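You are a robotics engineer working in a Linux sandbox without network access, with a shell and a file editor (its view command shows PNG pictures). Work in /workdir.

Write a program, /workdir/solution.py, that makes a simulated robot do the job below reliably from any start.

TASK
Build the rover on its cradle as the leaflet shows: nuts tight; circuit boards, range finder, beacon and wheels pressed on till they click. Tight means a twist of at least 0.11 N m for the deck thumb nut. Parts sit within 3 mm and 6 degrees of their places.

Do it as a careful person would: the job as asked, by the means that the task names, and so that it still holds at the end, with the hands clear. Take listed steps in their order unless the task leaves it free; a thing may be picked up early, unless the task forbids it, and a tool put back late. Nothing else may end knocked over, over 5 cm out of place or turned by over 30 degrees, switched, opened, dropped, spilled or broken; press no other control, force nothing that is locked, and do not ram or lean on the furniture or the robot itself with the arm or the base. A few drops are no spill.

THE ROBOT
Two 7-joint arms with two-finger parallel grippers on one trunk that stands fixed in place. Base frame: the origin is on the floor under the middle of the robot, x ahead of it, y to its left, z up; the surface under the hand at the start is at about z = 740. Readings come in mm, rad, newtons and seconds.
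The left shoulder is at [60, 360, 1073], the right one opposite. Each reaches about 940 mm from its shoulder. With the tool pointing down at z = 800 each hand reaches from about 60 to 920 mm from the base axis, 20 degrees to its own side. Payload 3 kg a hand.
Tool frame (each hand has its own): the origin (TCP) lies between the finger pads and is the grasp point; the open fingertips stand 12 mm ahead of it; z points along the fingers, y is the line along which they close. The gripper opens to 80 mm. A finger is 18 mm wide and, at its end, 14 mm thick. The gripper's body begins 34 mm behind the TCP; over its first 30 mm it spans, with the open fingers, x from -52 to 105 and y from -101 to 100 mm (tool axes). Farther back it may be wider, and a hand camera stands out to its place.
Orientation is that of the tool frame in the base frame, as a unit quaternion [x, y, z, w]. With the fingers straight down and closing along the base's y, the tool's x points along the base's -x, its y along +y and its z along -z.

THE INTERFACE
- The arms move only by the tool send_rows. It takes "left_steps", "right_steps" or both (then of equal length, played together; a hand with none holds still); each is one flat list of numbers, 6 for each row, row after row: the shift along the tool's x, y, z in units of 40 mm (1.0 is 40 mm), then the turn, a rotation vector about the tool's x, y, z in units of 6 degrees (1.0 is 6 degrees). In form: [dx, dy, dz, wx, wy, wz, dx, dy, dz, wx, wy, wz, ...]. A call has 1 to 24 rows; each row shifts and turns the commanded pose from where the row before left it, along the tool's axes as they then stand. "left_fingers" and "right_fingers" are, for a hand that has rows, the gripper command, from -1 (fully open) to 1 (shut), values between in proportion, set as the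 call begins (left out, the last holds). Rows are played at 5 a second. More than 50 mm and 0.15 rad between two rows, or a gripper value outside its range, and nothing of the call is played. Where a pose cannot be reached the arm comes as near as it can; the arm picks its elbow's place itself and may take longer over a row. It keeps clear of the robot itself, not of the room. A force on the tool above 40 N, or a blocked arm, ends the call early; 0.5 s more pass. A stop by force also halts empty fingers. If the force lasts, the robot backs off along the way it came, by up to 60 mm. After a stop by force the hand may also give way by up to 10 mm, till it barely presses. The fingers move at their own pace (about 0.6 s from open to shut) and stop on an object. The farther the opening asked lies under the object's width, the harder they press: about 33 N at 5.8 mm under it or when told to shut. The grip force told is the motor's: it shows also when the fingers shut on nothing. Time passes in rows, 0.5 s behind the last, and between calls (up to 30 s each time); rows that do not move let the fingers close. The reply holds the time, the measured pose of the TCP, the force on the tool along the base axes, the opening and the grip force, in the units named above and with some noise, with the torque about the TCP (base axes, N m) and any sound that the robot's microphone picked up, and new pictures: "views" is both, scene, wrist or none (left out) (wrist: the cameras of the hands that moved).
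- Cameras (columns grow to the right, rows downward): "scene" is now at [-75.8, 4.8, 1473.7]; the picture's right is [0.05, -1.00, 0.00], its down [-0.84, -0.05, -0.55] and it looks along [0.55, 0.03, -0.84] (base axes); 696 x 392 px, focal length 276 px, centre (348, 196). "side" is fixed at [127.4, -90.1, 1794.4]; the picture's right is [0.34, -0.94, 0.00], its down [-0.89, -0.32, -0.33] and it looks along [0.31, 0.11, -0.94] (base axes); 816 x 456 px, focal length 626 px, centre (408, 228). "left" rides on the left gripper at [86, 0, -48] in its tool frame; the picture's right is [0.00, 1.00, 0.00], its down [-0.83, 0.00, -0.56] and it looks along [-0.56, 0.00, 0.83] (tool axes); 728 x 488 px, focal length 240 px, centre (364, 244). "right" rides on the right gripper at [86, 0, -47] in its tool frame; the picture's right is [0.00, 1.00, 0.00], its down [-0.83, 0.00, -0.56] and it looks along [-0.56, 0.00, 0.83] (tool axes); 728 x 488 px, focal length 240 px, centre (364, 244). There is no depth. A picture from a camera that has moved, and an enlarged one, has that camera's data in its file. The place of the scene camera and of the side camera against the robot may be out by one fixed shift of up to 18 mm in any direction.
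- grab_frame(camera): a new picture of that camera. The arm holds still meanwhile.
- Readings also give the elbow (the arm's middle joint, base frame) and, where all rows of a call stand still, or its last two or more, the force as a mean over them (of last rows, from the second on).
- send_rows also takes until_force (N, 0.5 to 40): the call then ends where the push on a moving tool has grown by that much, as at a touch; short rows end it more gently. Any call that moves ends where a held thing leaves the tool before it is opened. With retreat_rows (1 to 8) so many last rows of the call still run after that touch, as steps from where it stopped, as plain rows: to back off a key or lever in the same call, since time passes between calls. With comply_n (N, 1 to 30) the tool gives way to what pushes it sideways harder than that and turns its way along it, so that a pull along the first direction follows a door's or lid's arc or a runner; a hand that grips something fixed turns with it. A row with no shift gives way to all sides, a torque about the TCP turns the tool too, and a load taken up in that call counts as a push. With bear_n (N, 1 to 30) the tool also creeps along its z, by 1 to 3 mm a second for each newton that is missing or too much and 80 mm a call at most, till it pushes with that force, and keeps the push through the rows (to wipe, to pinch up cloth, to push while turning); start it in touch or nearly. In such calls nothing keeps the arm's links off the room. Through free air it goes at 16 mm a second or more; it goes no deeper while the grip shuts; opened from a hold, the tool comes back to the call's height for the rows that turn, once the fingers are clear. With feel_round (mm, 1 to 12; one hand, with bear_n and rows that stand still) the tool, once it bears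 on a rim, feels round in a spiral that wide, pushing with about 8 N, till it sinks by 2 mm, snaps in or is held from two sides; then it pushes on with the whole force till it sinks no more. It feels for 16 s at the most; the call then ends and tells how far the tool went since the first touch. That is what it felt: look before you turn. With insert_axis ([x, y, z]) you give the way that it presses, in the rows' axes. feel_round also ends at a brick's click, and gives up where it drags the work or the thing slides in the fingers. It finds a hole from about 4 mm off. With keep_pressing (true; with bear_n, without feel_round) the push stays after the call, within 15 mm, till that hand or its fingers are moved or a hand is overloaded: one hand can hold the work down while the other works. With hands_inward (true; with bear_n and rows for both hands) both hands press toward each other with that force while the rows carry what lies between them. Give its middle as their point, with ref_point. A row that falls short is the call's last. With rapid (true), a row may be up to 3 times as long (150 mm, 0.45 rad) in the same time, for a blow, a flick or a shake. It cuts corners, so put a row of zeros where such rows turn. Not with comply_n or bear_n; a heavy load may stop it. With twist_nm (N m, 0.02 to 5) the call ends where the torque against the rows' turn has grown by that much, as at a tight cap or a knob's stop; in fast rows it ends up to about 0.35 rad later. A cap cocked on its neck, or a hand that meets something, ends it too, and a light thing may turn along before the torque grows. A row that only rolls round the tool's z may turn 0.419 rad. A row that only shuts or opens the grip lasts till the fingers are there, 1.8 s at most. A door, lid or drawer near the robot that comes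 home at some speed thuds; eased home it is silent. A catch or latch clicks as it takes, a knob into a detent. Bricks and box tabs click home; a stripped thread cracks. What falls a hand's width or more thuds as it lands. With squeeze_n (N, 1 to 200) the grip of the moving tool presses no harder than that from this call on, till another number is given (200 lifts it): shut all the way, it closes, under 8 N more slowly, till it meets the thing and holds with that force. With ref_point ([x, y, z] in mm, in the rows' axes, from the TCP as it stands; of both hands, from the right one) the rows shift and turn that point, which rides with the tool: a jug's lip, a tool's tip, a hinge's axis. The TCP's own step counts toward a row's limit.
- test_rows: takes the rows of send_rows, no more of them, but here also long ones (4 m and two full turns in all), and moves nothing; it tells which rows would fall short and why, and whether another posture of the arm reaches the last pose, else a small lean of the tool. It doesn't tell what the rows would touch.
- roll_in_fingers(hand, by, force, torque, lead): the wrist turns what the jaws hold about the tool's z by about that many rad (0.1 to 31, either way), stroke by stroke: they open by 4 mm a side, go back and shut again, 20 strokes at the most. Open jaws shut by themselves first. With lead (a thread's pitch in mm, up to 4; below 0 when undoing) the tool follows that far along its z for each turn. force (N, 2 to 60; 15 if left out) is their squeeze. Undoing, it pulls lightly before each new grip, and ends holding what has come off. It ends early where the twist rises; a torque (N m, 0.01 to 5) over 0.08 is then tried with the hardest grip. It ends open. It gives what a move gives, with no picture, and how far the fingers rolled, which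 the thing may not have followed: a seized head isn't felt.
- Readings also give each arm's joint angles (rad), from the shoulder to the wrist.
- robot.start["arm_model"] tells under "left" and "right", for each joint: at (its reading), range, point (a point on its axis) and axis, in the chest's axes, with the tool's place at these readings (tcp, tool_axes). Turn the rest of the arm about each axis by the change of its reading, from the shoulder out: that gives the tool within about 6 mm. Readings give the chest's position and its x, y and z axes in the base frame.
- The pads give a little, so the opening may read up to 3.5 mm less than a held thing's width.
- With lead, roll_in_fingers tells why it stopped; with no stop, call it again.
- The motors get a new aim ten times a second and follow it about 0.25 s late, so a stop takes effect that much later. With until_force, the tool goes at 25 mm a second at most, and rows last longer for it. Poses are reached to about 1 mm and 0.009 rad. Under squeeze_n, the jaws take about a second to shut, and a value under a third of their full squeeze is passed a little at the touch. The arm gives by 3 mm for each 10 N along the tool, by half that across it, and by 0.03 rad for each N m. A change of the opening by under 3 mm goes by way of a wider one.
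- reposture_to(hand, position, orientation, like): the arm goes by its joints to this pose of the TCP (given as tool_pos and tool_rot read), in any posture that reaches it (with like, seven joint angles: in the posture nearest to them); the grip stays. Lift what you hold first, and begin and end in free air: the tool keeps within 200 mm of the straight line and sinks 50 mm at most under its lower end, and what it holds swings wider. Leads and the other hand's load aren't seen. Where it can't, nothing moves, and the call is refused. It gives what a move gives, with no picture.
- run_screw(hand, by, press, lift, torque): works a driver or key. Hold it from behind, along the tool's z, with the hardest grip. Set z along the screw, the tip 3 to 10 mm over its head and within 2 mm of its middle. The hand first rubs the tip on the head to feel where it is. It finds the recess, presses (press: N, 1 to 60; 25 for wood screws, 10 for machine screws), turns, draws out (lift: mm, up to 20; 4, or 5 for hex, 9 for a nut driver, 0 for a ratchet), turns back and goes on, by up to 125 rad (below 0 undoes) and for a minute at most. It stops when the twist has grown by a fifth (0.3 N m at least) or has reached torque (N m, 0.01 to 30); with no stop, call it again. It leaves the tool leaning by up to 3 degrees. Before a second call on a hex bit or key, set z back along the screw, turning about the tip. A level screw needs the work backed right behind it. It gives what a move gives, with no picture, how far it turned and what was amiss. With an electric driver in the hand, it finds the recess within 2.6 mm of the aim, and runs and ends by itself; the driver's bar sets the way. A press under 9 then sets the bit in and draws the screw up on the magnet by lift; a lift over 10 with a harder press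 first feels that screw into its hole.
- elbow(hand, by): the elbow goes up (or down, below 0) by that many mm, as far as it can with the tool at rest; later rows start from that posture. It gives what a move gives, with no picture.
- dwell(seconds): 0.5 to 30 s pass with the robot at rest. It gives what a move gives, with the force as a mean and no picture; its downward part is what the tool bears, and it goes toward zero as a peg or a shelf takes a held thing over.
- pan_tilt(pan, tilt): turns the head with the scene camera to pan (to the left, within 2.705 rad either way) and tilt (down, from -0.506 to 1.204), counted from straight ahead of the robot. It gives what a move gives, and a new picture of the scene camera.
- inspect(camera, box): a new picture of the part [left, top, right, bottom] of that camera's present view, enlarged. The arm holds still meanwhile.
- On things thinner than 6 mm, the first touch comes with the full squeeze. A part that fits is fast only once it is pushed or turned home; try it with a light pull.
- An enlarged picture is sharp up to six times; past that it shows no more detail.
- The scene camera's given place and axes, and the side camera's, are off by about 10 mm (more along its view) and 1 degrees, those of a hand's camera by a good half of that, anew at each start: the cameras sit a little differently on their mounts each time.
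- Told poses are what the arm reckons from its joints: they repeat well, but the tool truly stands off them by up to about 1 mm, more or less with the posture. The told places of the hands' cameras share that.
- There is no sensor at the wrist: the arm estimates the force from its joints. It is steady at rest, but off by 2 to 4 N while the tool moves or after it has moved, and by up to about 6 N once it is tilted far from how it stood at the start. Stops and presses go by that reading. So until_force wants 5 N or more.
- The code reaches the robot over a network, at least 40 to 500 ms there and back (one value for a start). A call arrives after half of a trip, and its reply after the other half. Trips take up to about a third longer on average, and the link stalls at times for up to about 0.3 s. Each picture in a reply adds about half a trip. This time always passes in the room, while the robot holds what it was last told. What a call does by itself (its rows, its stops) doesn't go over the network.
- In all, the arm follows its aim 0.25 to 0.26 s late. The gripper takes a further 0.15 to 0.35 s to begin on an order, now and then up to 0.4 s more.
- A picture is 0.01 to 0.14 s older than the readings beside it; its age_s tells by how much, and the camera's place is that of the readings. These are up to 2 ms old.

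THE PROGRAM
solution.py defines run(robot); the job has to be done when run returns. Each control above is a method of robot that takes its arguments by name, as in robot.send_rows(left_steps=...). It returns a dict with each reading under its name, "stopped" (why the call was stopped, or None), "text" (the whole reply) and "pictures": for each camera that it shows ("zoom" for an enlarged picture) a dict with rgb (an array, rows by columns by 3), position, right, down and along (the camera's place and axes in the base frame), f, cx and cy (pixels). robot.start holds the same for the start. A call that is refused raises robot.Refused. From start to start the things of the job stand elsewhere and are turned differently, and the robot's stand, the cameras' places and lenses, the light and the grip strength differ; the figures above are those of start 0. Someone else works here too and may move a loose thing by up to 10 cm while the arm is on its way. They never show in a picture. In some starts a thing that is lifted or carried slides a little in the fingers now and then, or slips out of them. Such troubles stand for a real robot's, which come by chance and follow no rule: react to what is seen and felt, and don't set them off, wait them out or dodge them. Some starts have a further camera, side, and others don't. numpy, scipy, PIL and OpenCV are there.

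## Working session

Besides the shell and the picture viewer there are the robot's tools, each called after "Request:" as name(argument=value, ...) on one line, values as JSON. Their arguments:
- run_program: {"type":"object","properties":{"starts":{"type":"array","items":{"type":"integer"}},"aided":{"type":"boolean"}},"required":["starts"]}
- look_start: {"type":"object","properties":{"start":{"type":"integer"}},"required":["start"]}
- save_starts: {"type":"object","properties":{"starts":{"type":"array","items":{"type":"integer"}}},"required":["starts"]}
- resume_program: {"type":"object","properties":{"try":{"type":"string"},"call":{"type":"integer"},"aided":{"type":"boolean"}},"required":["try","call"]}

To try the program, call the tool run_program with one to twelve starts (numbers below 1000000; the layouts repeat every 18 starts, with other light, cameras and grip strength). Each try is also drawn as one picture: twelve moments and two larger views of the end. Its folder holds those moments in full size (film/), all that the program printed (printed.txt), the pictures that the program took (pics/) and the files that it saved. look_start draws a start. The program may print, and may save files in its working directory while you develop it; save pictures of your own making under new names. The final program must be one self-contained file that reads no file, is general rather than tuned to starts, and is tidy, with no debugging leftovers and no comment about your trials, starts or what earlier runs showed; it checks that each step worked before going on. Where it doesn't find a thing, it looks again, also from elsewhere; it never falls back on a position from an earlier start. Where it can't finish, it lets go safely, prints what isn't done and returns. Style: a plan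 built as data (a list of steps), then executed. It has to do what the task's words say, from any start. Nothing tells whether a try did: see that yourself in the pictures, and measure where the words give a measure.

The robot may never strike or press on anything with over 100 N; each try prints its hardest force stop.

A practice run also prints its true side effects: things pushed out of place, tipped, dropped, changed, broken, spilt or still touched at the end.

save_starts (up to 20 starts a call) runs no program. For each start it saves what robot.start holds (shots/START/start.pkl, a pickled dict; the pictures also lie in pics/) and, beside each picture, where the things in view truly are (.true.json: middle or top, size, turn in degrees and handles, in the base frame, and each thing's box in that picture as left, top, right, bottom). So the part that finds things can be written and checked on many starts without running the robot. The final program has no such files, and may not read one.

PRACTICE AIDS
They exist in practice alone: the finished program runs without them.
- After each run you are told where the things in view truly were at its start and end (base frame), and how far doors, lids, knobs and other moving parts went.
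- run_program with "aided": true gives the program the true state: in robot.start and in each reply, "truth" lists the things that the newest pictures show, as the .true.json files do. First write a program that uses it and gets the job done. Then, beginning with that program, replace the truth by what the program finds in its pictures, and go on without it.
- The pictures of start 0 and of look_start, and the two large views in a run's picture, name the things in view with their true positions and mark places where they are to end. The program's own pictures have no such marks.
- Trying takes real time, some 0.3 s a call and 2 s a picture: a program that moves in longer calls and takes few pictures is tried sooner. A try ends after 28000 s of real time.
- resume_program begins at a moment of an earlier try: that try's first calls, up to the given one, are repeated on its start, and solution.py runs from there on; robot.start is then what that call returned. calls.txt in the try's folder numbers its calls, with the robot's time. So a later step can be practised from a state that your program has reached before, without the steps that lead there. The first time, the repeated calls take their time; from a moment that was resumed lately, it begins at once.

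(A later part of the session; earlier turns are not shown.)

```bash
cd /workdir; cat src/b_view.py
```

```text
# ----------------------------------------------------------------------------
# Pictures and the fitting of shapes to them
# ----------------------------------------------------------------------------

# For each material: the scatter of its hue, and its colours from shade to glare. Wood and mat lead with their usual one.
PALETTE = {
    "wood": (0.025, [(145, 115, 74), (205, 166, 110), (105, 82, 50), (72, 55, 33), (60, 41, 20), (42, 31, 17)]),
    "mat": (0.018, [(55, 72, 80), (84, 106, 116), (38, 50, 55), (24, 32, 35)]),
    "black": (0.035, [(11, 12, 11), (16, 13, 9), (29, 23, 14), (31, 29, 26), (41, 35, 27), (56, 53, 49)]),
    "yellow": (0.056, [(68, 45, 7), (73, 51, 16), (83, 54, 4), (154, 112, 15), (165, 122, 31), (172, 134, 50)]),
    "orange": (0.04, [(152, 61, 12), (149, 63, 20), (157, 70, 31), (149, 72, 40), (155, 83, 57), (167, 105, 81), (88, 36, 10)]),
    "red": (0.048, [(71, 22, 16), (103, 22, 16), (97, 26, 20), (114, 44, 38), (114, 59, 53), (134, 95, 86)]),
    "green": (0.06, [(42, 69, 25), (53, 67, 28), (40, 85, 33), (39, 100, 38), (81, 114, 65)]),
    "blue": (0.05, [(22, 35, 49), (38, 43, 51), (18, 52, 75), (27, 52, 71), (36, 67, 106), (56, 79, 111), (75, 90, 109)]),
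    "white": (0.03, [(160, 152, 131), (164, 161, 152), (225, 216, 192)]),
    "shade": (0.024, [(62, 60, 53), (84, 68, 46), (99, 84, 62), (101, 92, 76)]),
    "metal": (0.05, [(45, 42, 36), (81, 80, 74), (106, 84, 55), (125, 112, 87), (203, 196, 177)])}
TO_HUES = np.array([[1 / 3, 1, 0], [1 / 3, -1, -1], [1 / 3, 0, 1]], np.float32)


def tone(rgb):
    return np.log(np.asarray(rgb, np.float32) + 20)


def sample(image, pixels):
    maps = np.asarray(pixels, np.float32).reshape(len(pixels), -1, 2)
    values = cv2.remap(image, maps, None, cv2.INTER_LINEAR, borderMode=cv2.BORDER_REPLICATE)
    return values.reshape(np.shape(pixels)[:-1] + image.shape[2:])


class View:
    """One picture of a hand's camera."""

    def __init__(self, picture, tool, mount, opening):
        self.tool, self.camera, self.opening = tool, tool @ mount, opening
        self.hand = [(PALM, tool)] + [(FINGER, tool @ pose) for pose in finger_poses(opening)]
        self.hiders, self.table = self.hand, None
        self.f, self.centre = picture["f"], np.array([picture["cx"], picture["cy"]]) - 0.5
        self.rgb, self.size = picture["rgb"], np.array(picture["rgb"].shape[1::-1])
        self.tones = cv2.GaussianBlur(tone(self.rgb), (0, 0), 0.9)
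        self.grain = 1.5 * np.median(np.abs(np.diff(self.tones[::7], axis=1))) + 0.002

    def project(self, points):
        local = moved(inverse(self.camera), points)
        return self.centre + self.f * local[..., :2] / np.maximum(local[..., 2:], 1.0)

    def rays(self, pixels):
        flat = (np.asarray(pixels, float) - self.centre) / self.f
        return unit(np.concatenate([flat, np.ones_like(flat[..., :1])], -1)) @ self.camera[:3, :3].T

    def at_height(self, pixels, z):
        rays, eye = self.rays(pixels), self.camera[:3, 3]
        return eye + rays * (z - eye[2]) / np.minimum(rays[..., 2:], -0.02)

    def inside(self, pixels, margin=0):
        return ((pixels >= margin) & (pixels <= self.size - 1 - margin)).all(-1)

    def pixel_size(self, point):
        return max(moved(inverse(self.camera), point)[2], 1.0) / self.f

    def cast(self, shape, pose, pixels):
        return shape.cast(moved(inverse(pose), self.camera[:3, 3]), self.rays(pixels) @ pose[:3, :3])

    def free_depth(self, pixels):
        """How far each pixel's ray goes before something other than the sought thing stops it."""
        eye, rays, depth = self.camera[:3, 3], self.rays(pixels), np.full(len(pixels), np.inf)
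        for shape, pose in self.hiders:
            toward = moved(pose, shape.middle) - eye
            if (rays @ toward).max(initial=0) ** 2 >= toward @ toward - shape.radius ** 2:
                depth = np.minimum(depth, shape.cast(moved(inverse(pose), eye), rays @ pose[:3, :3])[0])
        return depth

    def covered(self):
        """The pixels that the hand and the known things take up."""
        mask = np.zeros(self.size[::-1], np.uint8)
        for shape, pose in self.hiders:
            for hull in shape.hulls:
                pixels = self.project(moved(pose, hull)).clip(-9000, 9000).astype(np.int32)
                if (moved(inverse(self.camera) @ pose, hull)[:, 2] > 1).any():
                    cv2.fillConvexPoly(mask, cv2.convexHull(pixels), 1)
        return cv2.dilate(mask, np.ones((5, 5), np.uint8))

    def sort_colours(self, ground, light):
        """Judges the light by the wood and mat among the ground points, then rates each colour in the picture."""
        pixels = self.project(ground)
        pixels = pixels[self.inside(pixels)]
        usual = tone([PALETTE[name][1][0] for name in ("wood", "mat")])
        lights = (sample(self.tones, pixels)[:, None] - usual).reshape(-1, 3) if len(pixels) else np.zeros((0, 3))
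        for tolerance in (0.15, 0.08, 0.05):
            alike = lights[np.linalg.norm((lights - light) @ TO_HUES[:, 1:], axis=1) < tolerance]
            if len(alike) > 0.05 * len(pixels):
                light = np.median(alike @ TO_HUES, axis=0) @ np.linalg.inv(TO_HUES)
        levels = ((cv2.GaussianBlur(self.tones, (0, 0), 0.8) - tone(0)) / 0.025).astype(np.int32)
        codes = (levels[..., 0] << 14) + (levels[..., 1] << 7) + levels[..., 2]
        present = np.bincount(codes.ravel()) > 0
        self.codes = (np.cumsum(present, dtype=np.int32) - 1)[codes]
        hues = ((((np.flatnonzero(present)[:, None] >> [14, 7, 0]) & 127) + 0.5) * 0.025 + tone(0)) @ TO_HUES
        density = []
        for scatter, colours in PALETTE.values():
            scatter = np.hypot(scatter, 0.015 + self.grain)
            apart = (hues[:, None] - np.minimum(tone(colours) + light, tone(255)) @ TO_HUES) / [0.22, scatter, scatter]
            density.append((1 + (apart ** 2).sum(2).min(1) / 8) ** -5.5 * (0.04 / scatter) ** 2)
        density = np.array(density)
        rivalry = np.where(np.arange(len(density)) <= MAT, 2.0, 0.3)[:, None] * density
        rivals = np.array([np.delete(rivalry, [i, METAL], 0).max(0) for i in range(len(density))])
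        self.table = np.vstack([density / (density + rivals + 0.002), np.full(len(hues), 0.5)]).T.astype(np.float32)
        self.table[:, SHADE] = self.table[:, [WHITE, SHADE]].max(1)
        self.table[:, METAL] = 0.6 * (density[METAL] / (density[METAL] + 0.01)) * (1 - 0.5 * self.table[:, :2].max(1))
        return light

    def likeness(self, pixels, material=slice(None)):
        """From 0 to 1: how much the pixels look like a material, or like each."""
        x, y = np.moveaxis(np.round(pixels).clip(0, self.size - 1).astype(int), -1, 0)
        return self.table[self.codes[y, x], material]


class Edges:
    """The visible edge points of a shape in a view, each with the picture's edges found beside it."""

    def __init__(self, view, shape, pose, reach):
        self.view = view
        eye, scale = view.camera[:3, 3], view.pixel_size(moved(pose, shape.middle))
        points, along = shape.outline(moved(inverse(pose), eye), 4 * scale)
        world = moved(pose, points)
        pixels = view.project(world)
        across = unit(view.project(world + 0.1 * along @ pose[:3, :3].T) - pixels)[:, ::-1] * [1, -1]
        distance = np.linalg.norm(world - eye, axis=1)
        (depth_a, face_a), (depth_b, face_b) = (view.cast(shape, pose, pixels + s * across) for s in (-0.8, 0.8))
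        kinds = shape.looks(np.c_[face_a, face_b], pose)
        creased = (shape.normals[face_a] * shape.normals[face_b]).sum(1) < 0.9
        keep = view.inside(pixels, 3) & (np.abs(np.minimum(depth_a, depth_b) - distance) < 0.7 + 4 * scale)
        keep &= np.where((kinds < 0).any(1), (kinds >= 0).any(1), creased | (shape.materials[face_a] != shape.materials[face_b]))
        for s in (-1, 1):
            keep[keep] = view.free_depth(pixels[keep] + s * across[keep] * (2 + 0.3 / scale)) > distance[keep] - 1.5
        self.points, self.across, self.kinds = points[keep], across[keep], kinds[keep]
        self.count = keep.sum()
        if self.count:
            self.search(pixels[keep], max(reach / scale, 4.0))

    def search(self, pixels, reach):
        """Keeps the three likeliest edges on the line across each point."""
        view, across = self.view, self.across
        steps = np.arange(-np.ceil(reach) - 2, np.ceil(reach) + 3)
        line = pixels[:, None] + steps[:, None] * across[:, None]
        aside = (across[:, ::-1] * [1, -1])[:, None]
        tones = sum(sample(view.tones, line + k * aside) for k in (-2, 0, 2)) / 3
        slope = np.linalg.norm(tones[:, 2:] - tones[:, :-2], axis=2) / 2
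        before, here, after = slope[:, :-2], slope[:, 1:-1], slope[:, 2:]
        peak = (here > before) & (here >= after)
        offsets = steps[2:-2] + np.where(peak, 0.5 * (after - before) / np.maximum(2 * here - before - after, 1e-6), 0)
        strength = (here - 1.5 * view.grain).clip(0)
        strength = peak * strength / (strength + 0.03) * view.inside(line[:, 2:-2], 2)
        strength *= np.minimum(1, 1.5 * here / cv2.dilate(here, np.ones((1, 9), np.uint8)).clip(1e-6))
        if view.table is not None:
            strength *= self.colour_support(line[:, 2:-2])
        best = np.argsort(-strength * np.exp(-(offsets / reach) ** 2), axis=1)[:, :3]
        self.strength = np.take_along_axis(strength, best, 1)
        self.found = (pixels * across).sum(1)[:, None] + np.take_along_axis(offsets, best, 1)

    def colour_support(self, line):
        """How well the colours on both sides of each place on the lines suit the expected materials."""
        support = np.ones(line.shape[:2])
        for side, sign in enumerate((-1, 1)):
            own, other = self.kinds[:, [side]], self.kinds[:, [1 - side]]
            pixels = line + sign * 3 * self.across[:, None]
            support *= np.where(own >= 0, np.minimum(1, 0.25 + 1.5 * self.view.likeness(pixels, own)),
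                                1 - 0.6 * self.view.likeness(pixels, other) * (other < METAL))
        return support

    def terms(self, pose, spread):
        """Per point: the miss in mm, its weight, and how a twist of the pose lessens the miss."""
        view = self.view
        world = moved(pose, self.points)
        local = moved(inverse(view.camera), world)
        scale = local[:, 2] / view.f
        flat = local[:, :2] / local[:, 2:]
        miss = (self.found - ((view.centre + view.f * flat) * self.across).sum(1)[:, None]) * scale[:, None]
        share = self.strength * np.exp(-0.5 * (miss / np.maximum(spread, 0.9 * scale)[:, None]) ** 2)
        total = share.sum(1)
        direction = np.c_[self.across, -(self.across * flat).sum(1)] @ view.camera[:3, :3].T
        return ((share * miss).sum(1) / (total + 1e-9), total / (total + 0.25),
                np.c_[direction, np.cross(world - pose[:3, 3], direction)])


def doubt(across, up, tilt, yaw):
    """The covariance of a pose that is known to within so many mm and degrees."""
    return np.diag(np.r_[across, across, up, np.radians([tilt, tilt, yaw])] ** 2)


def fit(sights, pose, covariance, reach, expected=None):
    """Draws the pose to where the shapes' edges are in the views; sights lists (view, shape).

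    Gives the pose, its covariance, and the share of the edges that the pictures bear out.
    """
    expected, prior = pose if expected is None else expected, np.linalg.inv(covariance)
    information, weights = prior, [np.zeros(1)]
    for stage in range(int(np.ceil(np.log2(max(reach / 0.6, 1)))) + 1):
        span = reach / 2 ** stage
        seen = [edges for edges in (Edges(view, shape, pose, span) for view, shape in sights) if edges.count > 5]
        for spread in (0.6, 0.5, 0.4, 0.3, 0.25) if seen else ():
            information, pull, weights = prior.copy(), prior @ twist_between(pose, expected), []
            for edges in seen:
                miss, weight, slopes = edges.terms(pose, spread * span)
                weights.append(weight)
                noise = 0.05 + 0.5 * edges.view.pixel_size(pose[:3, 3])
                weighted = slopes.T * weight / (noise ** 2 * (1 + edges.count / 60))
                information += weighted @ slopes
                pull += weighted @ miss
            pose = nudged(pose, np.linalg.solve(information, pull))
    return pose, np.linalg.inv(information), np.concatenate(weights).mean()


def calibrate(views):
    """The camera's true mount, from pictures of the fingers at different openings with the arm at rest."""
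    grid = np.arange(-18, 19, 2.0)
    offsets = np.array(list(itertools.product(grid, grid, grid)))
    pad = Shape(FINGER.solids[:1]).skin(4.0)
    greys, score = [cv2.GaussianBlur(view.tones.mean(2), (0, 0), 2) for view in views], 0
    for view, grey in zip(views, greys):
        view.hiders, view.camera = [], inverse(view.tool) @ view.camera
        points = np.vstack([moved(pose, pad) for pose in finger_poses(view.opening)])
        darker = np.max(greys, axis=0) - grey
        score = score + sample(darker.clip(0, 0.5) - grey, view.project(points + offsets[:, None])).mean(1)
    sights = [(view, Shape([solid for pose in finger_poses(view.opening) for solid in placed(pose, FINGER.solids)]))
              for view in views]
    pose, _, support = fit(sights, shift(*offsets[score.argmax()]), doubt(8, 8, 1.5, 1.5), 4.0)
    return inverse(pose) @ views[0].camera, support
```

```bash
cd /workdir; cat src/c_parts.py src/d_find.py
```

```text
# ----------------------------------------------------------------------------
# The kit and the hand. Parts are drawn as they stand in the finished rover:
# x to its rear, z up, the origin in the middle of the underside.
# ----------------------------------------------------------------------------

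SIDES = (1, -1)
POSTS = [(76, 40), (76, -40), (-76, 40), (-76, -40)]


def pocket(x, y, height):
    """The four chamfered walls of a pocket on the chassis."""
    (x0, x1), (y0, y1) = sorted(x), sorted(y)

    def ring(inset):
        return np.array([(x0 + inset, y0 + inset), (x1 - inset, y0 + inset),
                         (x1 - inset, y1 - inset), (x0 + inset, y1 - inset)])

    return [loft("black", [([ring(0)[k - 1], ring(0)[k], ring(wall)[k], ring(wall)[k - 1]], z)
                           for wall, z in ((3, 0), (3, height - 2.5), (1.9, height))], 2) for k in range(4)]


def can(material, x, radius, half_width):
    """A length of the motor's round body with its two flats."""
    arc = np.linspace(-1, 1, 7) * np.arcsin(half_width / radius)
    outline = radius * np.array([(np.cos(t), np.sin(t)) for t in np.r_[arc + np.pi / 2, arc - np.pi / 2]])
    return loft(material, [(outline, end) for end in x], 0)


CHASSIS = Shape(
    [block("black", (-88, 88), (-53, 53), (-3.6, 0), radius=6.5)]
    + pocket((-59.5, -14.5), (-38.5, 38.5), 6)
    + [wall for s in SIDES for wall in pocket((-5.5, 66.5), (27 * s, 53 * s), 7)]
    + [rod("metal", post, [(0, 2.4), (28.7, 2.4), (31, 1.5)], sides=12) for post in POSTS])

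BATTERY = Shape([
    block("blue", (-19, 19), (-35, 35), (0, 19), radius=4, bevel=2),
    block("white", (-13, 13), (-28, 28), (18.9, 19.05))])

MOTOR = Shape([
    block("yellow", (-4.5, 32), (-9.5, 9.5), (-11, 11), radius=1, bevel=0.9),
    can("yellow", (-12.5, -4), 11, 7.85), can("metal", (-27.6, -12.5), 10.5, 7.5), can("black", (-31.6, -27.6), 10.5, 7.5),
    rod("white", (0, 20.5), [(9.5, 3.5), (15.5, 3.5)], axis=1, sides=16),
    rod("white", (0, 20.5), [(15.5, 2.7), (22.7, 2.7), (23.5, 2)], axis=1, sides=16)])

SPACER = Shape([
    rod("white", (0, 0), [(-11, 5.5), (11, 5.5)]),
    rod("black", (0, 0), [(-11.05, 2.7), (11.05, 2.7)], sides=16)])

DECK = Shape(
    [block("orange", (-88, 88), (-53, 53), (0, 3), radius=6.3),
     block("black", (-24, 24), (-18, 18), (3, 13)),
     rod("black", (66, 0), [(3, 8), (11, 8)]),
     block("black", (-74, -58), (-8, 8), (3, 11))]
    + [rod("hole", post, [(2.9, 2.75), (3.02, 2.75)], sides=12) for post in POSTS])

NUT = Shape([
    rod("black", (0, 0), [(0, 6), (3, 6)]),
    rod("black", (0, 0), [(3, 9.4), (12, 9.4)]),
    rod("hole", (0, 0), [(-0.03, 2.7), (12.03, 2.7)], sides=16)])

CONTROLLER = Shape(
    [block("metal", (-35, 35), (-28, 28), (0, 7.6)),
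     block("blue", (-34.2, 34.2), (-27, 27), (7.6, 9.3)),
     block("metal", (19.1, 35), (3.1, 14.8), (9.3, 16.7)),
     block("black", (21.5, 34.5), (-15.1, -7), (9.3, 16.8)),
     block("black", (-14, 9.8), (-8, 0), (9.3, 10.8))]
    + [block("black", (-25.9, 17.8), (22.2 * s, 26.6 * s), (9.3, 17.7)) for s in SIDES])

SHIELD = Shape(
    [block("red", (-31, 31), (-27, 27), (6, 7.6)),
     block("green", (-29.7, -22.3), (-15.4, 15.4), (7.6, 16.8))]
    + [block("black", (-21, 21), (22.1 * s, 26.9 * s), (7.6, 16)) for s in SIDES]
    + [block("black", (-9.5, 9.5), (5.5 * s, 12.5 * s), (7.6, 9.2)) for s in SIDES])

FINDER = Shape(
    [block("blue", (-4, 4), (-4, 4), (0, 7)),
     block("blue", (-8, 8), (-10.8, 10.8), (7, 11)),
     block("blue", (4, 8), (-24, 24), (11, 41), axis=0, radius=0.6, bevel=0.5),
     block("black", (1, 2.5), (-22.6, 22.6), (18.8, 39.3))]
    + [rod("metal", (13 * s, 29), [(-11, 8), (1, 8)], axis=0) for s in SIDES]
    + [rod("black", (13 * s, 29), [(-11.05, 6.3), (-10, 6.3)], axis=0, sides=16) for s in SIDES])

BEACON = Shape([
    rod("black", (0, 0), [(0, 4), (7, 4)], sides=12),
    rod("black", (0, 0), [(7, 11), (13, 11)]),
    rod("green", (0, 0), [(13, 9.8)] + [(25.2 + 9.8 * np.sin(t), 9.8 * np.cos(t)) for t in np.radians(range(0, 81, 16))])])

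WHEEL = Shape([
    rod("black", (0, 0), [(-9, 28.3), (-7.8, 29.6), (7.8, 29.6), (9, 28.3)], sides=32),
    rod("yellow", (0, 0), [(-9.05, 23), (9.05, 23)], sides=32)])

BOARD_TOP, MAT_TOP = -28.0, -36.0
TABLE = Shape([
    block("wood", (-200, 120), (-340, 340), (MAT_TOP, BOARD_TOP), radius=8),
    block("mat", (-225, 320), (-690, 640), (MAT_TOP - 2, MAT_TOP))])
FIXTURES = Shape(placed(shift(z=BOARD_TOP), (
    [block("wood", (-161, -143), (35, 54), (0, 12)), rod("wood", (-152, -45), [(0, 9), (12, 9)], sides=12)]
    + [rod("wood", (-145, y), [(0, 2), (8, 2)], sides=8) for y in (162, 208, 254, 300)]
    + [block("wood", (x - 3, x + 3), (219, 305), (0, 10)) for x in (-40, 60)]
    + [block("wood", x, (53 * s, 57 * s), (0, 28)) for x in ((-35, -14), (4, 19)) for s in SIDES]
    + [block("wood", (-92, 92), (-42, 42), (0, 24.4))]
    + [block("wood", (42, 78), (150 * s + 9.5 * t, 150 * s + 13.5 * t), (0, 9.4)) for s in SIDES for t in SIDES]
    + [block("wood", (60 + 18 * t, 60 + 24 * t), (137 * s, 163 * s), (0, 5)) for s in SIDES for t in SIDES])))
CLUTTER = Shape([
    block("red", (20, 330), (390, 640), (MAT_TOP, 5)), block("green", (35, 330), (-690, -390), (MAT_TOP, 5))])
LEAFLET = Shape([loft("shade", [([(-x, -210), (x, -210), (x, 210), (-x, 210)], z) for x, z in ((151, 0), (1, 263))], 2)])


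def finger_solids():
    pad = [(-4.7, -8.7), (9.2, -8.7), (11.4, -7.7), (12.4, -5.5), (12.4, 5.5), (11.4, 7.7), (9.2, 8.7), (-4.7, 8.7)]

    def section(half, y0, y1):
        return [(-half, y0), (half, y0), (half, y1), (-half, y1)]

    return [loft("black", [(pad, 0), (pad, 9.5)], 1),
            loft("metal", [(pad, 9.5), (pad, 14.4)], 1),
            loft("metal", [(section(10.5, 17.8, 25.3), -22.5), (section(8.7, 8.1, 15.8), -4.7)], 2),
            block("metal", (-10.5, 10.5), (11.6, 25.3), (-40, -22.5))]


FINGER = Shape(finger_solids())
PALM = Shape([loft("white", [([(-x, -103), (x, -103), (x, 103), (-x, 103)], z) for x, z in ((32, -112), (21, -36))], 2)])
HAND = Shape(
    PALM.solids
    + [block("black", (-52, -28), (-17, 17), (-84, -45)),
       block("black", (20, 80), (-6, 6), (-98, -68)),
       block("white", (-35, 75), (-100, 100), (-150, -108)),
       rod("white", (0, 0), [(-270, 55), (-112, 50)], sides=8)]
    + placed(shift(90, 0, -66) @ turn(Y, -34), [block("black", (-16, 16), (-16, 16), (-15, 15))]))
MOUNT = frame((85.7, 0, -47.5), Rotation.from_euler("xyz", (-34.2, 0, 90), degrees=True).as_matrix())


def finger_poses(opening):
    return [turn(Z, angle) @ shift(y=opening / 2) for angle in (0, 180)]


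# ----------------------------------------------------------------------------
# Finding things
# ----------------------------------------------------------------------------

UPRIGHT, HALF_TURN, UPSIDE_DOWN = np.eye(4), turn(Z, 180), turn(X, 180)
ANY, HALF, ONE = range(0, 360, 15), range(0, 180, 15), [0]


class Kind:
    """A sort of part.

    lies: the ways it may rest, each with the headings to try. twin: a turn that is easily mistaken, and mark: points
    that are darker than their twins. holds: where it may be gripped, as (frame with the fingers closing along y and
    coming down its z, width, how far the TCP may stay above it). spins: the turns that leave it the same.
    """

    def __init__(self, name, count, shape, colour, lies, holds=(), spins=(UPRIGHT,), twin=None, mark=None, least_merit=0.22):
        self.name, self.count, self.shape, self.colour = name, count, shape, MATERIALS.index(colour)
        self.holds, self.spins, self.twin, self.mark, self.least_merit = holds, np.array(spins), twin, mark, least_merit
        self.lies = [[shift(z=-moved(lie, shape.corners)[:, 2].min()) @ turn(Z, yaw) @ lie for yaw in yaws] for lie, yaws in lies]
        telling = np.vstack([rings.reshape(-1, 3) for material, rings in shape.solids if material == colour])
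        self.spot_centre = (telling.min(0) + telling.max(0)) / 2
        self.spot_radius = np.prod(np.sort(np.ptp(telling, axis=0))[1:]) ** 0.5 / 2
        self.round, self.skin = len(spins) > 2, shape.skin(6.0)

    def aligned(self, pose, model):
        """The same placing, spun to be most like the model pose."""
        poses = pose @ self.spins
        pose = poses[(poses[:, :3, :3] * model[:3, :3]).sum((1, 2)).argmax()]
        if self.round:
            pose = pose @ turn(Z, np.degrees(twist_between(pose, model)[3:] @ pose[:3, 2]))
        return pose


ROUND = [turn(Z, yaw) for yaw in ANY]
ACROSS = turn(Z, 90)
FRAME = Kind("chassis", 1, CHASSIS, "black", [(UPRIGHT, range(-30, 31, 10))])
KINDS = {kind.name: kind for kind in (
    Kind("deck", 1, DECK, "orange", [(UPRIGHT, range(0, 180, 10))], twin=HALF_TURN,
         holds=[(shift(z=8), 36, [8.6]), (shift(z=8) @ ACROSS, 48, [8.6])]),
    Kind("wheel", 2, WHEEL, "black", [(turn(X, 90), HALF), (UPRIGHT, ONE)], spins=ROUND,
         holds=[(turn(Y, 90), 59, [3])]),
    Kind("shield", 1, SHIELD, "red", [(UPRIGHT, ANY)], holds=[(shift(z=12), 54, [7.6])]),
    Kind("battery", 1, BATTERY, "blue", [(UPRIGHT, HALF)], twin=HALF_TURN,
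         mark=np.insert(lattice(np.arange(4, 8.1), np.arange(-14, 14.1, 0.5)), 2, 19, axis=2),
         holds=[(shift(z=12) @ ACROSS, 38, [8.5, 11])]),
    Kind("controller", 1, CONTROLLER, "blue", [(UPRIGHT, ANY)], twin=HALF_TURN, holds=[(shift(-3, 0, 6), 56, [8.2, 10])]),
    Kind("motor", 2, MOTOR, "yellow", [(turn(X, roll), ANY) for roll in (0, 90, 180)],
         holds=[(side @ shift(5, 0, 2), 19, [8.4, 11]) for side in (UPRIGHT, UPSIDE_DOWN)]),
    Kind("beacon", 1, BEACON, "green", [(UPRIGHT, ONE), (turn(Y, 93), ANY)], spins=ROUND, holds=[(shift(z=10), 22, [8, 11])]),
    Kind("finder", 1, FINDER, "blue", [(turn(Y, pitch), ANY) for pitch in (0, 90, -85)],
         holds=[(shift(-1.5, 0, 29) @ ACROSS, 19, [2]), (shift(6, 0, 26), 48, [3, 7, 11])]),
    Kind("nut", 4, NUT, "black", [(UPRIGHT, ONE), (UPSIDE_DOWN, ONE), (turn(Y, 90), range(0, 360, 30))], spins=ROUND,
         holds=[(shift(z=7.5), 19, [7.5, 10.5])], least_merit=0.35),
    Kind("spacer", 4, SPACER, "white", [(UPRIGHT, ONE), (turn(Y, 90), HALF)], spins=ROUND + [UPSIDE_DOWN @ spin for spin in ROUND],
         holds=[(UPRIGHT, 11, [11, 13])], least_merit=0.33))}


def stencil(view, shape, pose, pixels):
    """Weights by pixel and material that reward the shape's colours inside its outline and punish them round it."""
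    material = shape.looks(view.cast(shape, pose, pixels.reshape(-1, 2))[1], pose).reshape(pixels.shape[:2])
    inside = material[..., None] == np.arange(len(MATERIALS))
    areas = inside.sum((0, 1))
    shares = np.sqrt(areas) / max(np.sqrt(areas).sum(), 1)
    ring = cv2.dilate((material >= 0).astype(np.uint8), np.ones((5, 5), np.uint8)) & (material < 0)
    return (inside * shares / areas.clip(1) - ring[..., None] * shares / max(ring.sum(), 1)).astype(np.float32)


def evidence(view, pixels, covered):
    """Above zero where the pixels look like each material; zero where nothing can be told."""
    known = view.inside(pixels) & (sample(covered, pixels) == 0)
    return (view.likeness(pixels) - 0.4).astype(np.float32) * known[..., None]


def patch(view, shape, pose, rim=0):
    """A square lattice of pixels that takes in the shape."""
    steps = np.arange(-14 - rim, 15 + rim) * shape.radius / view.pixel_size(moved(pose, shape.middle)) / 12
    return view.project(moved(pose, shape.middle)) + lattice(steps, steps)


def colour_match(view, shape, pose, covered):
    pixels = patch(view, shape, pose)
    return (stencil(view, shape, pose, pixels) * evidence(view, pixels, covered)).sum()


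def spots(view, kind, ground, covered):
    """The pixels at which the kind's colour gathers in a spot of its size; ground is an even lattice of points."""
    pixels = view.project(ground)
    seen = view.inside(pixels)
    if not seen.any():
        return []
    window = np.ix_(seen.any(1), seen.any(0))
    pixels, blur = pixels[window], 0.6 * kind.spot_radius / np.linalg.norm(ground[0, 1] - ground[0, 0])
    colour = view.likeness(pixels, kind.colour) * seen[window] * (sample(covered, pixels) == 0)
    near, far = (cv2.GaussianBlur(colour, (0, 0), blur * k, borderType=cv2.BORDER_CONSTANT) for k in (1, 2))
    height = near - far
    peaks = np.argwhere((height > 0.04) & (height == cv2.dilate(height, np.ones((int(blur) * 2 + 1,) * 2, np.uint8))))
    return [pixels[i, j] for i, j in sorted(peaks, key=lambda at: -height[tuple(at)])[:kind.count + 4]]


def slid(view, shape, pose, covered, steps=4):
    """The pose shifted level to where the colours suit it best, with that score."""
    pixels = patch(view, shape, pose, steps)
    weights, seen = stencil(view, shape, pose, pixels[steps:-steps, steps:-steps]), evidence(view, pixels, covered)
    scores = sum(cv2.matchTemplate(seen[..., m], weights[..., m], cv2.TM_CCORR) for m in {0, *weights.nonzero()[2]})
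    i, j = np.unravel_index(scores.argmax(), scores.shape)
    here, there = view.at_height(pixels[[steps + 14, i + 14], [steps + 14, j + 14]], moved(pose, shape.middle)[2])
    return scores[i, j], shift(*(there - here)) @ pose


def search(view, kind, ground, floor, leeway):
    """Where things of a kind are in the view, as a list of (merit, pose).

    floor gives the height of the surface under a point, and leeway how far a pose may stray from lying flat on it.
    """
    covered, shape, found = view.covered(), kind.shape, []
    for pixel in spots(view, kind, ground, covered):
        options = []
        for lies in kind.lies:
            scored = []
            for lie in lies:
                spot = moved(lie, kind.spot_centre)
                level = floor(view.at_height(pixel, floor(ground.mean((0, 1))) + spot[2]))
                scored.append(slid(view, shape, shift(*(view.at_height(pixel, level + spot[2]) - spot)) @ lie, covered))
            options += sorted(scored, key=lambda option: -option[0])[:2]
        least = max(0.1, 0.7 * max(score for score, _ in options))
        poses, rated = [pose for score, pose in options if score > least], []
        for pose in poses + [pose @ kind.twin for pose in poses[:1] if kind.twin is not None]:
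            pose, _, support = fit([(view, shape)], pose, leeway(shape, pose), 2 + shape.radius / 10)
            rated.append((support * colour_match(view, shape, pose, covered).clip(0) ** 0.5, pose))
        if rated:
            merit, pose = max(rated, key=lambda option: option[0])
            if kind.mark is not None:
                pose = min(pose, pose @ kind.twin, key=lambda way: sample(view.tones, view.project(moved(way, kind.mark))).mean())
            found.append((merit, pose))
    return found


class Thing:
    """A part at its latest known pose; one that a hand holds has a holder, and one that is fitted has a seat."""

    def __init__(self, kind, pose):
        self.kind, self.shape, self.pose, self.holder, self.seat = kind, kind.shape, pose, None, None

    @property
    def centre(self):
        return moved(self.pose, self.shape.middle)


class Scene:
    """The bench and the parts on it, as far as they are known."""

    def __init__(self, chassis):
        self.chassis, self.leaflet, self.things = chassis, chassis @ shift(305, -15, MAT_TOP), []

    def ground(self, step=2.0, near=None, within=0.0):
        """A lattice of points just over the table: all of it, or round a point."""
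        low, high = np.array([(-255.0, -680.0), (200.0, 630.0)])
        if near is not None:
            low, high = np.clip(moved(inverse(self.chassis), near)[:2] + [[-within], [within]], low, high)
        xs, ys = (np.arange(a, b + 2 * step, step) for a, b in zip(low, high))
        return moved(self.chassis, np.insert(lattice(xs, ys), 2, BOARD_TOP + 10, axis=2))

    def past_board(self, point):
        """How far the point lies outside the board's outline (below zero: inside)."""
        return (np.abs(moved(inverse(self.chassis), point)[..., :2] + (40, 0)) - (160, 340)).max(-1)

    def floor(self, point):
        return self.chassis[2, 3] + (BOARD_TOP if self.past_board(point) < 0 else MAT_TOP)

    def leeway(self, shape, pose):
        """Small parts lie flat, unless at the board's edge; large ones may lean on anything."""
        flat = shape.radius < 20 and abs(self.past_board(moved(pose, shape.middle))) > 14
        return doubt(6, 0.7, 3, 10) if flat else doubt(6, 4, 8, 10)

    def standing(self, without=None):
        """What stands about, as (shape, pose)."""
        return [(CHASSIS, self.chassis), (CLUTTER, self.chassis), (LEAFLET, self.leaflet)] + [
            (thing.shape, thing.pose) for thing in self.things if thing is not without]

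    def spot(self, views, kind, ground, without=None):
        """The likely things of a kind in the views, other than the known ones, best first, as (merit, pose)."""
        found, new = [], []
        for view in views:
            view.hiders = view.hand + self.standing(without)
            found += search(view, kind, ground, self.floor, self.leeway)
        for merit, pose in sorted(found, key=lambda option: -option[0]):
            centre = moved(pose, kind.shape.middle)
            if merit > kind.least_merit and moved(inverse(self.chassis), centre)[0] > -240 and all(
                    np.linalg.norm(centre - moved(other, kind.shape.middle)) > 0.8 * kind.shape.radius for _, other in new):
                new.append((merit, pose))
        return new
```

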